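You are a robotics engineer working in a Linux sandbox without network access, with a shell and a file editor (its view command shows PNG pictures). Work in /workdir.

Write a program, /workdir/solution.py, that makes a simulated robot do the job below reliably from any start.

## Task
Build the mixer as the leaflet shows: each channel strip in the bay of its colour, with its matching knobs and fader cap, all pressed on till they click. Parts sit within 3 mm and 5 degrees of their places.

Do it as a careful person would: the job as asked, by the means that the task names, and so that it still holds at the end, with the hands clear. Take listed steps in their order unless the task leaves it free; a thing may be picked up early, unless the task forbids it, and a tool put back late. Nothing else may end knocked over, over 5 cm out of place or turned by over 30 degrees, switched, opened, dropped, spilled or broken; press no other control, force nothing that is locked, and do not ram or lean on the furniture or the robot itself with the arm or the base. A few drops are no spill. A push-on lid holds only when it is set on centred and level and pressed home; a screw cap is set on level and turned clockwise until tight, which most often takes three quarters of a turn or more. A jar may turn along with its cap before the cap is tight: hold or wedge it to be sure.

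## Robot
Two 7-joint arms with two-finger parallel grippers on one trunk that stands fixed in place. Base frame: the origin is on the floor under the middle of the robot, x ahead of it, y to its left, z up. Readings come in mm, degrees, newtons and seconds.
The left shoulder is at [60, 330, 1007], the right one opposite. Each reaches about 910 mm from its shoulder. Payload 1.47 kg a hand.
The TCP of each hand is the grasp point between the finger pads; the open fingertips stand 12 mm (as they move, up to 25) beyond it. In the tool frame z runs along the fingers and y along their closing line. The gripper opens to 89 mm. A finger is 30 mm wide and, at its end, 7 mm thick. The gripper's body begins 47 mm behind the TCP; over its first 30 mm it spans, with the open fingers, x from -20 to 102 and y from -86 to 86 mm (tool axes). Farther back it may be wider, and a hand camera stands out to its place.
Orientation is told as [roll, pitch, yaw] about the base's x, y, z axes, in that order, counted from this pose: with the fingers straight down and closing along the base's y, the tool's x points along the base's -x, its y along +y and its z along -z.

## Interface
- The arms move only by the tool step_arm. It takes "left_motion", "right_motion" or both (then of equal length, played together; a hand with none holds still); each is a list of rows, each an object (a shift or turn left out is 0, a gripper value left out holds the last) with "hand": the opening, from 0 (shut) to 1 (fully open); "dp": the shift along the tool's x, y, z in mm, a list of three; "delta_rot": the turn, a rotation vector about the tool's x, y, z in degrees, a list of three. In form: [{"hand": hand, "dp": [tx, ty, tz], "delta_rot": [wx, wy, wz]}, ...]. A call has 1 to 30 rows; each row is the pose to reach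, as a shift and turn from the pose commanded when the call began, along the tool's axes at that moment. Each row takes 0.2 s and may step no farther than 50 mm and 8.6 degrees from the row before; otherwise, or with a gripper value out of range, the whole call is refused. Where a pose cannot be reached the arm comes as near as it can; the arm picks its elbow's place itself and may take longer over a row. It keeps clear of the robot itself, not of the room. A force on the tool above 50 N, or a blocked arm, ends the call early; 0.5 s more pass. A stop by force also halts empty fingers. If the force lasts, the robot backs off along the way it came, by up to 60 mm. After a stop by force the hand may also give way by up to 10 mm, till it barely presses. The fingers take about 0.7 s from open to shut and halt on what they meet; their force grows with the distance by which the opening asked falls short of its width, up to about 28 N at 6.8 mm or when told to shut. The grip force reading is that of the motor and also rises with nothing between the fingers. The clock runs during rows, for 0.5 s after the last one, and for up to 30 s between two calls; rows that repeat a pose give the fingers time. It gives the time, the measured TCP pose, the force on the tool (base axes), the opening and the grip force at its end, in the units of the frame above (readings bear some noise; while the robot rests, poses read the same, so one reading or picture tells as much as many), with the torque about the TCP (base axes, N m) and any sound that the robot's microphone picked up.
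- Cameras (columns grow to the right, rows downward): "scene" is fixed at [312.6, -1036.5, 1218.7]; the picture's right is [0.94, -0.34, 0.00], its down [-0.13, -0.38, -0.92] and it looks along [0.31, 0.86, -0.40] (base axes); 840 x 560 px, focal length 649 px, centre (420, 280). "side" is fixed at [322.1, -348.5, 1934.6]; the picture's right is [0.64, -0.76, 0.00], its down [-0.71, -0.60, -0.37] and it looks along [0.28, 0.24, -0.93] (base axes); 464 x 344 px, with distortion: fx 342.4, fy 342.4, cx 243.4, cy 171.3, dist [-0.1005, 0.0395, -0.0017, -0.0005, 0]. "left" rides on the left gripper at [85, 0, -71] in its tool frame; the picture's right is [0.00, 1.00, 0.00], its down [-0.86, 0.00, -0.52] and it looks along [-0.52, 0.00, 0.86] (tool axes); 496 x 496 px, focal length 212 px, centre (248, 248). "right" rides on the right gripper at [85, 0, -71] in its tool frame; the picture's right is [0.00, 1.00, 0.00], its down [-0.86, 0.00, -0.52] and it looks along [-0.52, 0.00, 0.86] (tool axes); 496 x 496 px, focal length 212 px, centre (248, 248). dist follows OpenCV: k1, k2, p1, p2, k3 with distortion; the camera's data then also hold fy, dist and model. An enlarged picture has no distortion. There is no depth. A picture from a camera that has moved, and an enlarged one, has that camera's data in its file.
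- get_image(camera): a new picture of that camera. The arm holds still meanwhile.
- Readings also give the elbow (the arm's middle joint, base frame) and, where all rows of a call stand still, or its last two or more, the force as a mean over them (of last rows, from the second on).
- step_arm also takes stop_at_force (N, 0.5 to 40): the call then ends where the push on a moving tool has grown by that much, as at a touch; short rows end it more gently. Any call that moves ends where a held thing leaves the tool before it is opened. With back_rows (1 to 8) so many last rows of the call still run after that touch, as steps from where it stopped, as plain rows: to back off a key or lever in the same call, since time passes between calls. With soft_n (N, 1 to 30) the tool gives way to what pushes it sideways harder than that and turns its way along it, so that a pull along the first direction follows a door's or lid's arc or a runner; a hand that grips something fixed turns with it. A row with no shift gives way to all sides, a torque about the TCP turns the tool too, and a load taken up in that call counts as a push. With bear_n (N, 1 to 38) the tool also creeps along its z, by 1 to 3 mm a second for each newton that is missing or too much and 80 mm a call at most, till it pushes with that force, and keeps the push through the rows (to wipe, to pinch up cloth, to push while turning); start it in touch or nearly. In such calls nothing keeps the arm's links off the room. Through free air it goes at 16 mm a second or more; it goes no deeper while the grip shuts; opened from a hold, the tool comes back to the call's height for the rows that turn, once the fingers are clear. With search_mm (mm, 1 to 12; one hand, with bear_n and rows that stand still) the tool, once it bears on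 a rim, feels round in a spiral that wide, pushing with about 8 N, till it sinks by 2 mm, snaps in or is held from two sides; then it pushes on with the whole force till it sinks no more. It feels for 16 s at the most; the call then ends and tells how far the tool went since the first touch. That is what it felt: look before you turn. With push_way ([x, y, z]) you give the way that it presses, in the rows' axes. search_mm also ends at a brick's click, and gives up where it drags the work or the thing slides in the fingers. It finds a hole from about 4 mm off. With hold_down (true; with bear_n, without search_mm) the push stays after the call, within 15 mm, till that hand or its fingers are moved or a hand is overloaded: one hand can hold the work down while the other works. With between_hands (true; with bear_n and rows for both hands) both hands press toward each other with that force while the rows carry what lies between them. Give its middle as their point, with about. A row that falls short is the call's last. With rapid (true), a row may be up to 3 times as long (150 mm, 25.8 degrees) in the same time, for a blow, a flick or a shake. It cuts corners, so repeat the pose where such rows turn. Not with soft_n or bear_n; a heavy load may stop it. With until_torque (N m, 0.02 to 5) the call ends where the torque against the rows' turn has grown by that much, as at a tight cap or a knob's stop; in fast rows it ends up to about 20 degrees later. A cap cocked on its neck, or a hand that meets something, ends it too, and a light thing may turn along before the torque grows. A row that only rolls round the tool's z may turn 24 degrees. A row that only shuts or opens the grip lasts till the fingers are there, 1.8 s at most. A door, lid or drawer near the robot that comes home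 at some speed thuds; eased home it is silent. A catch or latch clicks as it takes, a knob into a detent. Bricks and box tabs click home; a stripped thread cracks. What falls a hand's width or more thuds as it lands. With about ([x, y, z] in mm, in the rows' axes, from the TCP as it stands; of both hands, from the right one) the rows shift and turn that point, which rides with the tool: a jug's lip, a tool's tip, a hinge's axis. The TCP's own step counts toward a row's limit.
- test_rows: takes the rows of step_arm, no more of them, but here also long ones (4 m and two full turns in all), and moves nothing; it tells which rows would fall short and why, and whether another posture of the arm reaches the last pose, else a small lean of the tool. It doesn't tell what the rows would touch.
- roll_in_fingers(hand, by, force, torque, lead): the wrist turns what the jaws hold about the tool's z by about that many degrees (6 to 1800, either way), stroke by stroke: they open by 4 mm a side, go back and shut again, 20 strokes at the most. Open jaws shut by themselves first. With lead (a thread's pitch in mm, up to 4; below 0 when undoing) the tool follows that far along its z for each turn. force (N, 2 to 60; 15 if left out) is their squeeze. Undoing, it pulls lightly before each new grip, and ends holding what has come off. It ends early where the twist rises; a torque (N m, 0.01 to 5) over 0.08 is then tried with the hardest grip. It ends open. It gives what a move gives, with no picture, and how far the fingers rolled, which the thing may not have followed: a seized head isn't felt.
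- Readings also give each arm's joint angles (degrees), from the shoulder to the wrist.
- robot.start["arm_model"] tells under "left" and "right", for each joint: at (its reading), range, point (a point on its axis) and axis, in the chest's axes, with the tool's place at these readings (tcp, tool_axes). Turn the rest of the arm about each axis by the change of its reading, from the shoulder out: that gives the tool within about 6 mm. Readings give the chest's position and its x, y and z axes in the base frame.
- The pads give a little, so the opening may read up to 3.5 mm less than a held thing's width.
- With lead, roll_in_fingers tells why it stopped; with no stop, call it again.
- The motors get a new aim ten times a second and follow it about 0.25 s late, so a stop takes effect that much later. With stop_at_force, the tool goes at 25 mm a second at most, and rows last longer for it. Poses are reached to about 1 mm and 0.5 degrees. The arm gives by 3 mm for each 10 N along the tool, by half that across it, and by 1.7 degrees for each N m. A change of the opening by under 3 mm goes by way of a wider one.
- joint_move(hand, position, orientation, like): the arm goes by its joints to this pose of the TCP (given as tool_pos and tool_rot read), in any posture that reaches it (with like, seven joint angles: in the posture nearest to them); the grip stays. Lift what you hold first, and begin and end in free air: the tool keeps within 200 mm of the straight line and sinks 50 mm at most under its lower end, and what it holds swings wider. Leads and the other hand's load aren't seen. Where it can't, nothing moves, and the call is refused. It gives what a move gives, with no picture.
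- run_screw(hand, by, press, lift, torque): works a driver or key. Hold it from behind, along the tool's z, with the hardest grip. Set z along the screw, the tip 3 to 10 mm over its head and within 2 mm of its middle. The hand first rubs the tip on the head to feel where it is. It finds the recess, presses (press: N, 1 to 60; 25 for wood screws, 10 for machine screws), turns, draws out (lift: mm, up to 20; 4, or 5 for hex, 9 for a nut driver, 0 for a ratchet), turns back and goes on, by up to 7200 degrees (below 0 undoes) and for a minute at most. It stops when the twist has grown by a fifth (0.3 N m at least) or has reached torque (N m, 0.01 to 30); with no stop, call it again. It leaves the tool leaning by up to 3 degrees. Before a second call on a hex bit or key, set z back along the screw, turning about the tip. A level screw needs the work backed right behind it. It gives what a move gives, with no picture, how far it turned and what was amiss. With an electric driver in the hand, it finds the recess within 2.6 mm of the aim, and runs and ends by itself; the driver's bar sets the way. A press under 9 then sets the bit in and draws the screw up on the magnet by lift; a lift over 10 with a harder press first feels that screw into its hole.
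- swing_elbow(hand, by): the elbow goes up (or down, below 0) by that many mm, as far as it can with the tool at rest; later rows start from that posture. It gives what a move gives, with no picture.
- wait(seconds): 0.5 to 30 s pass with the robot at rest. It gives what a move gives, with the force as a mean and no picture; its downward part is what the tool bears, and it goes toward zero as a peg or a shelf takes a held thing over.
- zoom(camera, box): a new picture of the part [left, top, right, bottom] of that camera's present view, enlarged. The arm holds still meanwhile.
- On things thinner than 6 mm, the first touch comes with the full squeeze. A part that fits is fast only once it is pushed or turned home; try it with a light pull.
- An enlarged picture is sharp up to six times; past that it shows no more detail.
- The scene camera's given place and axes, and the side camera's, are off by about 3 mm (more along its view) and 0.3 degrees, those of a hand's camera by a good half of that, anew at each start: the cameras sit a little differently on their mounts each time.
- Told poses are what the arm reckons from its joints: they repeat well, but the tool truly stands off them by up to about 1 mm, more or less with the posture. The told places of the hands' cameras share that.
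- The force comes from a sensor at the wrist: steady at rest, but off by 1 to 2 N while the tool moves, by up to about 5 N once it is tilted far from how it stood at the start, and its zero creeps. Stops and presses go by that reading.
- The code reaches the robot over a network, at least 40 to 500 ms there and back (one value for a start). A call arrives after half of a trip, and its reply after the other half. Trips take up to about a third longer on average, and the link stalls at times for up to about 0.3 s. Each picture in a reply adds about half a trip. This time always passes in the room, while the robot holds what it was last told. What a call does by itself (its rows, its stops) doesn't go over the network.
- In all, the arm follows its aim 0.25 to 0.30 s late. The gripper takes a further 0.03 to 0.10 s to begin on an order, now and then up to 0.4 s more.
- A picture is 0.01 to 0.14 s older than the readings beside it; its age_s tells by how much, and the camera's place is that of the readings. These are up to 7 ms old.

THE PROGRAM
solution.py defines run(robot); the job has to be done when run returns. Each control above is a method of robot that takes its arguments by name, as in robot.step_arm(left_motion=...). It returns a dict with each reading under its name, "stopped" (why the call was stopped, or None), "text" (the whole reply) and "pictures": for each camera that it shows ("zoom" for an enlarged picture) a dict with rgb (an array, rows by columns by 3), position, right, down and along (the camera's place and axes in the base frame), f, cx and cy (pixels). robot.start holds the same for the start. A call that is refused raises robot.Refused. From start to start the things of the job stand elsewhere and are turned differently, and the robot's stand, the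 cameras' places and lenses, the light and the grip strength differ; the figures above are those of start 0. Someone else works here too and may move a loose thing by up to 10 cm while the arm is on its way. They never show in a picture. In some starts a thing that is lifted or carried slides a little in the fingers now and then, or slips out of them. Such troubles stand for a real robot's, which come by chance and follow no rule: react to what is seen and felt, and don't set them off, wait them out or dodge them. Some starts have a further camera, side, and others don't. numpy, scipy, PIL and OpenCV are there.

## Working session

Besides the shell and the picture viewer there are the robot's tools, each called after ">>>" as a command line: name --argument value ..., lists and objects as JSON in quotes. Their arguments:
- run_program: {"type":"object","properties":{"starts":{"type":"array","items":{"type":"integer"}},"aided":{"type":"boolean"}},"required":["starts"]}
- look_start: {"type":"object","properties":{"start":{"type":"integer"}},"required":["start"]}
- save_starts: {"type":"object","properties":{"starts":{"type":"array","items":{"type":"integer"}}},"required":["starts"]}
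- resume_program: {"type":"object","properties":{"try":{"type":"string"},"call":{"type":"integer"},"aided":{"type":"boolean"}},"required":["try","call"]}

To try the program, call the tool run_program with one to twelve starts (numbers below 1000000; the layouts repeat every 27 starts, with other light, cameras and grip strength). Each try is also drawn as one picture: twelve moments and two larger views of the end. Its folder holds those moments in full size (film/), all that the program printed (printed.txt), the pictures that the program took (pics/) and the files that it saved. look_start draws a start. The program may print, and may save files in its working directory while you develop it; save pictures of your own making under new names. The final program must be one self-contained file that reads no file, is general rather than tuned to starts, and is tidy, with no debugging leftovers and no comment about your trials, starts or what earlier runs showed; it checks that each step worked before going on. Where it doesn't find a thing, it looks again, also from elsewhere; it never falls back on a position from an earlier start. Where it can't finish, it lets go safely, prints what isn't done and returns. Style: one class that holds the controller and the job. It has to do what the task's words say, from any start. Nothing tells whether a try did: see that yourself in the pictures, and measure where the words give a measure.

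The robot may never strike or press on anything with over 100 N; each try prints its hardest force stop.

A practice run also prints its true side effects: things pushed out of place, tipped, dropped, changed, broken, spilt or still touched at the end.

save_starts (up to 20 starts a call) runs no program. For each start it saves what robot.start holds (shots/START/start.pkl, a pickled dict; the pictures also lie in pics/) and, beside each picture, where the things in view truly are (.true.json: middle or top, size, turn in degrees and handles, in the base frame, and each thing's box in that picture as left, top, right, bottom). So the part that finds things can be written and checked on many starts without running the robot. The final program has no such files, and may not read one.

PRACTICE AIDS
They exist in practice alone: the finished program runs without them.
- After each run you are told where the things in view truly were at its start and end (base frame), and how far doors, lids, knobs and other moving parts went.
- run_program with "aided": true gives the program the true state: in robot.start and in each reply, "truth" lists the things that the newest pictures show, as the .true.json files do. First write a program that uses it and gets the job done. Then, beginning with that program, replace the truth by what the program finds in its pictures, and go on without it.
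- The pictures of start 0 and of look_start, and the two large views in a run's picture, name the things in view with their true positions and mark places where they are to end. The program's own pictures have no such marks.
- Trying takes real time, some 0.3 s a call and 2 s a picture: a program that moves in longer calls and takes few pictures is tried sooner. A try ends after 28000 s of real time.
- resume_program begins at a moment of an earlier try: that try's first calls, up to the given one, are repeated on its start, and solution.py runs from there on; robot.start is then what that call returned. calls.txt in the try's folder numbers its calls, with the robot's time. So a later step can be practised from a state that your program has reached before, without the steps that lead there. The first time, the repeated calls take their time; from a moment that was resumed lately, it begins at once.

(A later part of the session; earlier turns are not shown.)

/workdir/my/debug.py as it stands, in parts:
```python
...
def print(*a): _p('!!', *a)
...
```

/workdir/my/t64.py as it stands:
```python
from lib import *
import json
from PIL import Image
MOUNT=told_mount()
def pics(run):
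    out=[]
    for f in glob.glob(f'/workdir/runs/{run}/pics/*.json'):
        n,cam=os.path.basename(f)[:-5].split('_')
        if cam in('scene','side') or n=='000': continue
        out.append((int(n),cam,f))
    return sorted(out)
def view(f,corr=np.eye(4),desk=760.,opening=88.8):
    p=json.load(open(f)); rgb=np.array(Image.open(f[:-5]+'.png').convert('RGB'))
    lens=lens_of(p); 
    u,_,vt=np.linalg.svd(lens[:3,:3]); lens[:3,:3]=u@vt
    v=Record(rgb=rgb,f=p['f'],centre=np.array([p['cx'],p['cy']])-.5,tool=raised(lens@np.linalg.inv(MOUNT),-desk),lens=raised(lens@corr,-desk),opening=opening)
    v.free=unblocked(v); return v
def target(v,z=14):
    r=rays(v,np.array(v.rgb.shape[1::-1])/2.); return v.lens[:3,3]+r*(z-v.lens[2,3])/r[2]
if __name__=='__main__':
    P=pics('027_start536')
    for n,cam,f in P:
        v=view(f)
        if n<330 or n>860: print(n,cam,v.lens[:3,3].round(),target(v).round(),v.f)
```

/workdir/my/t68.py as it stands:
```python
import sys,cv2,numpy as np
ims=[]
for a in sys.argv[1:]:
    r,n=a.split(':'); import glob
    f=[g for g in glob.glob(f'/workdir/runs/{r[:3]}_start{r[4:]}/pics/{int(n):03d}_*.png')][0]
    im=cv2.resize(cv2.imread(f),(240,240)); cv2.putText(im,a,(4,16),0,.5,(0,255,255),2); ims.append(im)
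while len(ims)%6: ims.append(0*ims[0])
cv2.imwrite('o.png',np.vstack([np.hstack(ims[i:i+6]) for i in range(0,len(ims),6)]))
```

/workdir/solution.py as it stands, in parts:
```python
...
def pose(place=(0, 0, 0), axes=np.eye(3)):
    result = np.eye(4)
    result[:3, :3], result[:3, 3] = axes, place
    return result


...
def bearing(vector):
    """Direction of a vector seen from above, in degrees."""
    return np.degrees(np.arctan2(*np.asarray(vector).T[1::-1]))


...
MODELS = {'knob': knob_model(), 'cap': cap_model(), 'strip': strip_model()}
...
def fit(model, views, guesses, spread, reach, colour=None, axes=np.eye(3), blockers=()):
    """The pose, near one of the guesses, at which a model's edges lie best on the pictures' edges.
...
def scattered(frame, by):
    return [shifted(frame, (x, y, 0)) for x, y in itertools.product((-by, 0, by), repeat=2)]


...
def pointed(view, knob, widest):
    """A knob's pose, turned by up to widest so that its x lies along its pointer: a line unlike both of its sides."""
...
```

View /workdir/runs/028_start548/film.png

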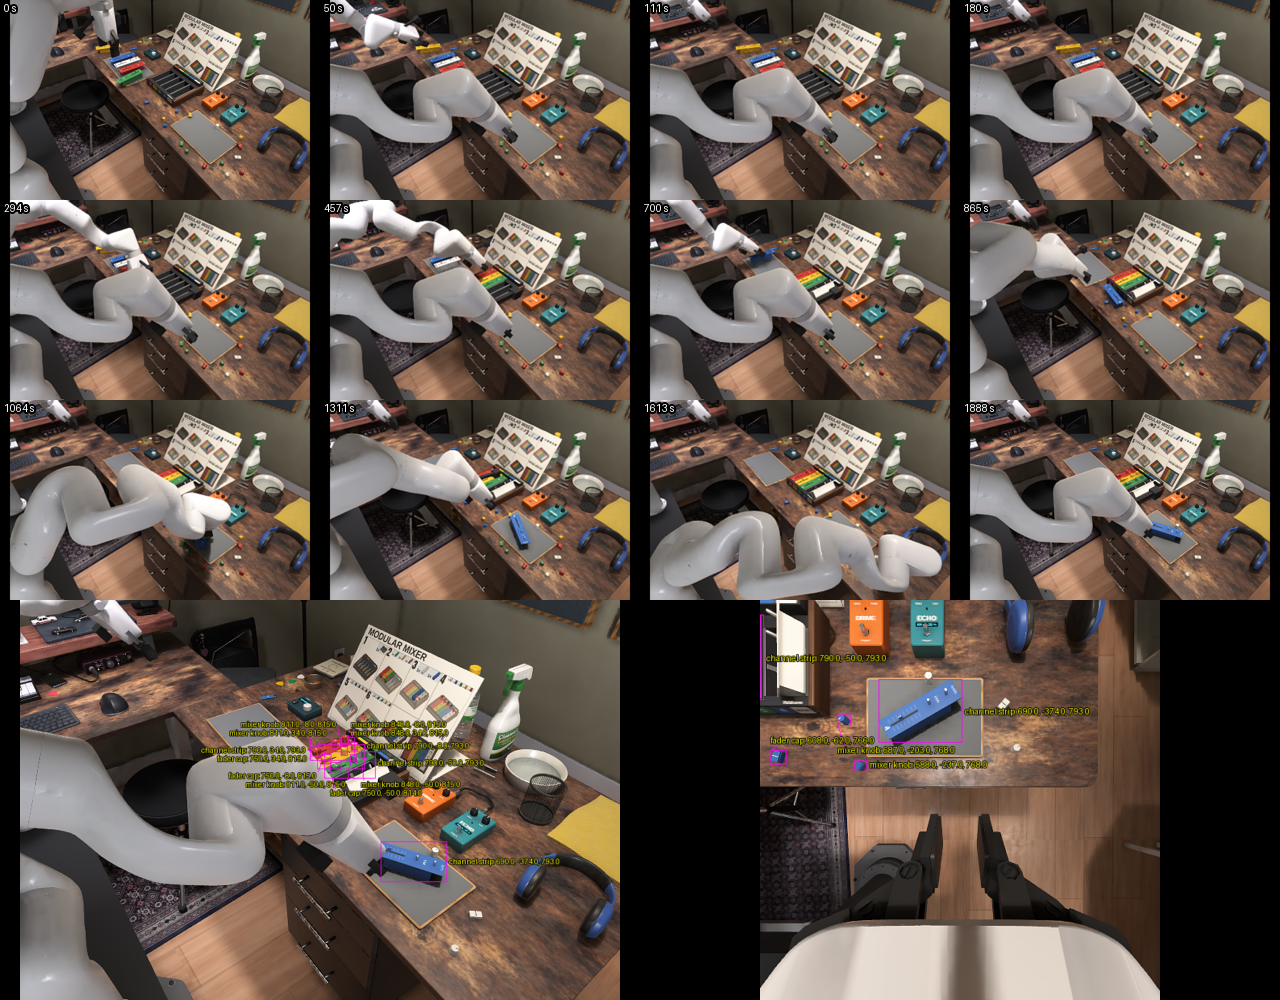

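View /workdir/my/o2.png

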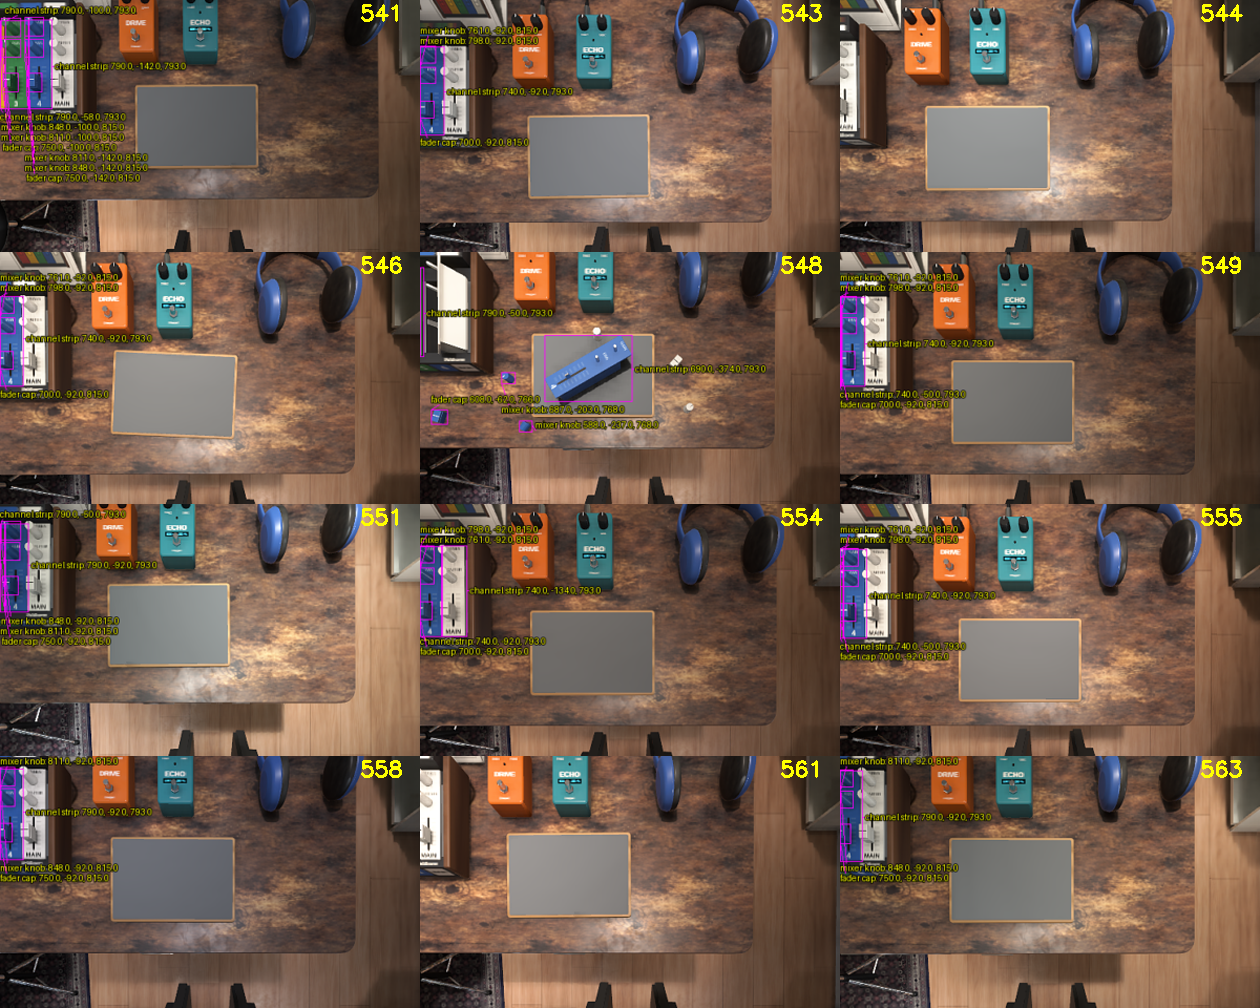

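```bash
cd /workdir/my; cat > t71.py <<'E'
from t64 import *
S={541:(790,-184),543:(740,-134),544:(740,-84),546:(740,-134),549:(740,-134),551:(790,-134),554:(740,-134),555:(740,-134),558:(790,-134),561:(790,-84),563:(790,-134)}
ims=[]
for s,(x,y) in S.items():
    PP=pics(f'028_start{s}'); Z=[(n,view(f)) for n,c,f in PP if c=='zoom' and n>330]
    for dx in (58,21):
        goal=np.array([x+dx,y,55.])
        c=[(n,v) for n,v in Z if v.f>1000 and np.linalg.norm(target(v,55)-goal)<9]
        if not c: print(s,dx,'none'); continue
        n,v=c[-1]; v.opening=29
        seated=pose(goal)
        f=fit(MODELS['knob'],[v],scattered(seated,2.5),[3,3,2,.5,.5,2],3); p=pointed(v,f.pose,180)
        print(s,dx,n,'off',(f.pose[:3,3]-goal).round(1),'q %.2f'%f.quality,'pointer %.1f'%bearing(p[:3,0]))
        im=cv2.resize(v.rgb,(160,160)); cv2.putText(im,f'{s} {dx}',(3,14),0,.45,(255,255,0),1); ims.append(im)
for n in (363,379,386,430,482,501,578):
    f=glob.glob(f'/workdir/runs/028_start548/pics/{n}_*.png')[0]; ims.append(cv2.resize(cv2.imread(f)[...,::-1],(160,160),interpolation=cv2.INTER_AREA))
while len(ims)%8: ims.append(0*ims[0])
Image.fromarray(np.vstack([np.hstack(ims[i:i+8]) for i in range(0,len(ims),8)])).save('o.png')
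E
timeout 300 python t71.py; python t68.py 028_548:346 028_548:363 028_548:379 028_548:386 028_548:482 028_548:501 >/dev/null; cp o.png o3.png; timeout 300 python t71.py >/dev/null; cd ..; cmp solution.py runs/028_start563/solution.py && echo same
```

```text
541 58 543 off [-1.4 -1.7 -0.6] q 0.78 pointer -0.1
541 21 671 off [-1.5 -0.6 -0.5] q 0.83 pointer 0.2
543 58 471 off [ 2.3  0.4 -1.8] q 0.81 pointer 0.8
543 21 619 off [ 0.2  1.7 -0.9] q 0.74 pointer 1.0
544 58 532 off [-2.4  0.7  1.8] q 0.83 pointer 1.2
544 21 652 off [-2.5  0.6  0.5] q 0.82 pointer 3.3
546 58 486 off [ 0.2 -1.5  0.4] q 0.80 pointer -0.9
546 21 706 off [ 0.2 -1.7  0.5] q 0.78 pointer -0.4
549 58 478 off [ 1.5 -0.7 -0.9] q 0.85 pointer -0.9
549 21 657 off [ 2.  -1.4  0.4] q 0.72 pointer 0.8
551 58 503 off [ 2.1 -1.3 -0.7] q 0.82 pointer 3.8
551 21 649 off [ 1.3 -1.9 -0.7] q 0.79 pointer -1.1
554 58 443 off [0.5 3.6 2.5] q 0.78 pointer 0.7
554 21 611 off [-0.4  3.4  2.1] q 0.80 pointer -0.2
555 58 447 off [ 2.7 -0.3 -0.9] q 0.83 pointer 0.7
555 21 755 off [ 2.6  0.7 -1.1] q 0.84 pointer -0.3
558 58 486 off [-2.   0.3 -0.7] q 0.81 pointer -2.6
558 21 666 off [-2.4  0.6 -0.8] q 0.85 pointer -0.2
561 58 643 off [ 2.  -0.6 -0. ] q 0.84 pointer -0.6
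561 21 846 off [ 2.1 -0.2  0.1] q 0.85 pointer 1.2
563 58 570 off [-0.1 -2.8  0.3] q 0.83 pointer -2.3
563 21 826 off [ 0.9 -2.6  0.8] q 0.77 pointer -0.2
same
```

View /workdir/my/o.png

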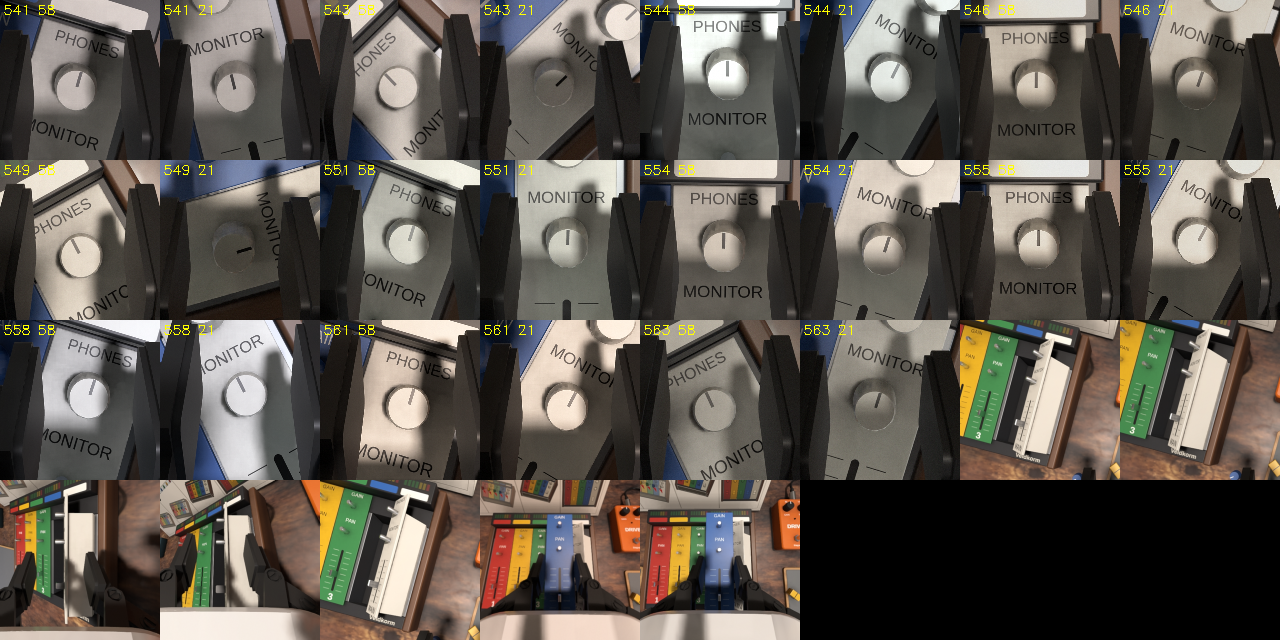

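View /workdir/my/o3.png

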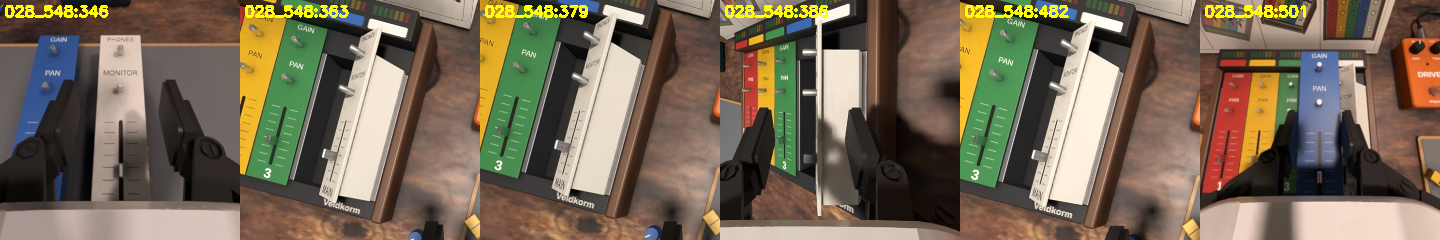

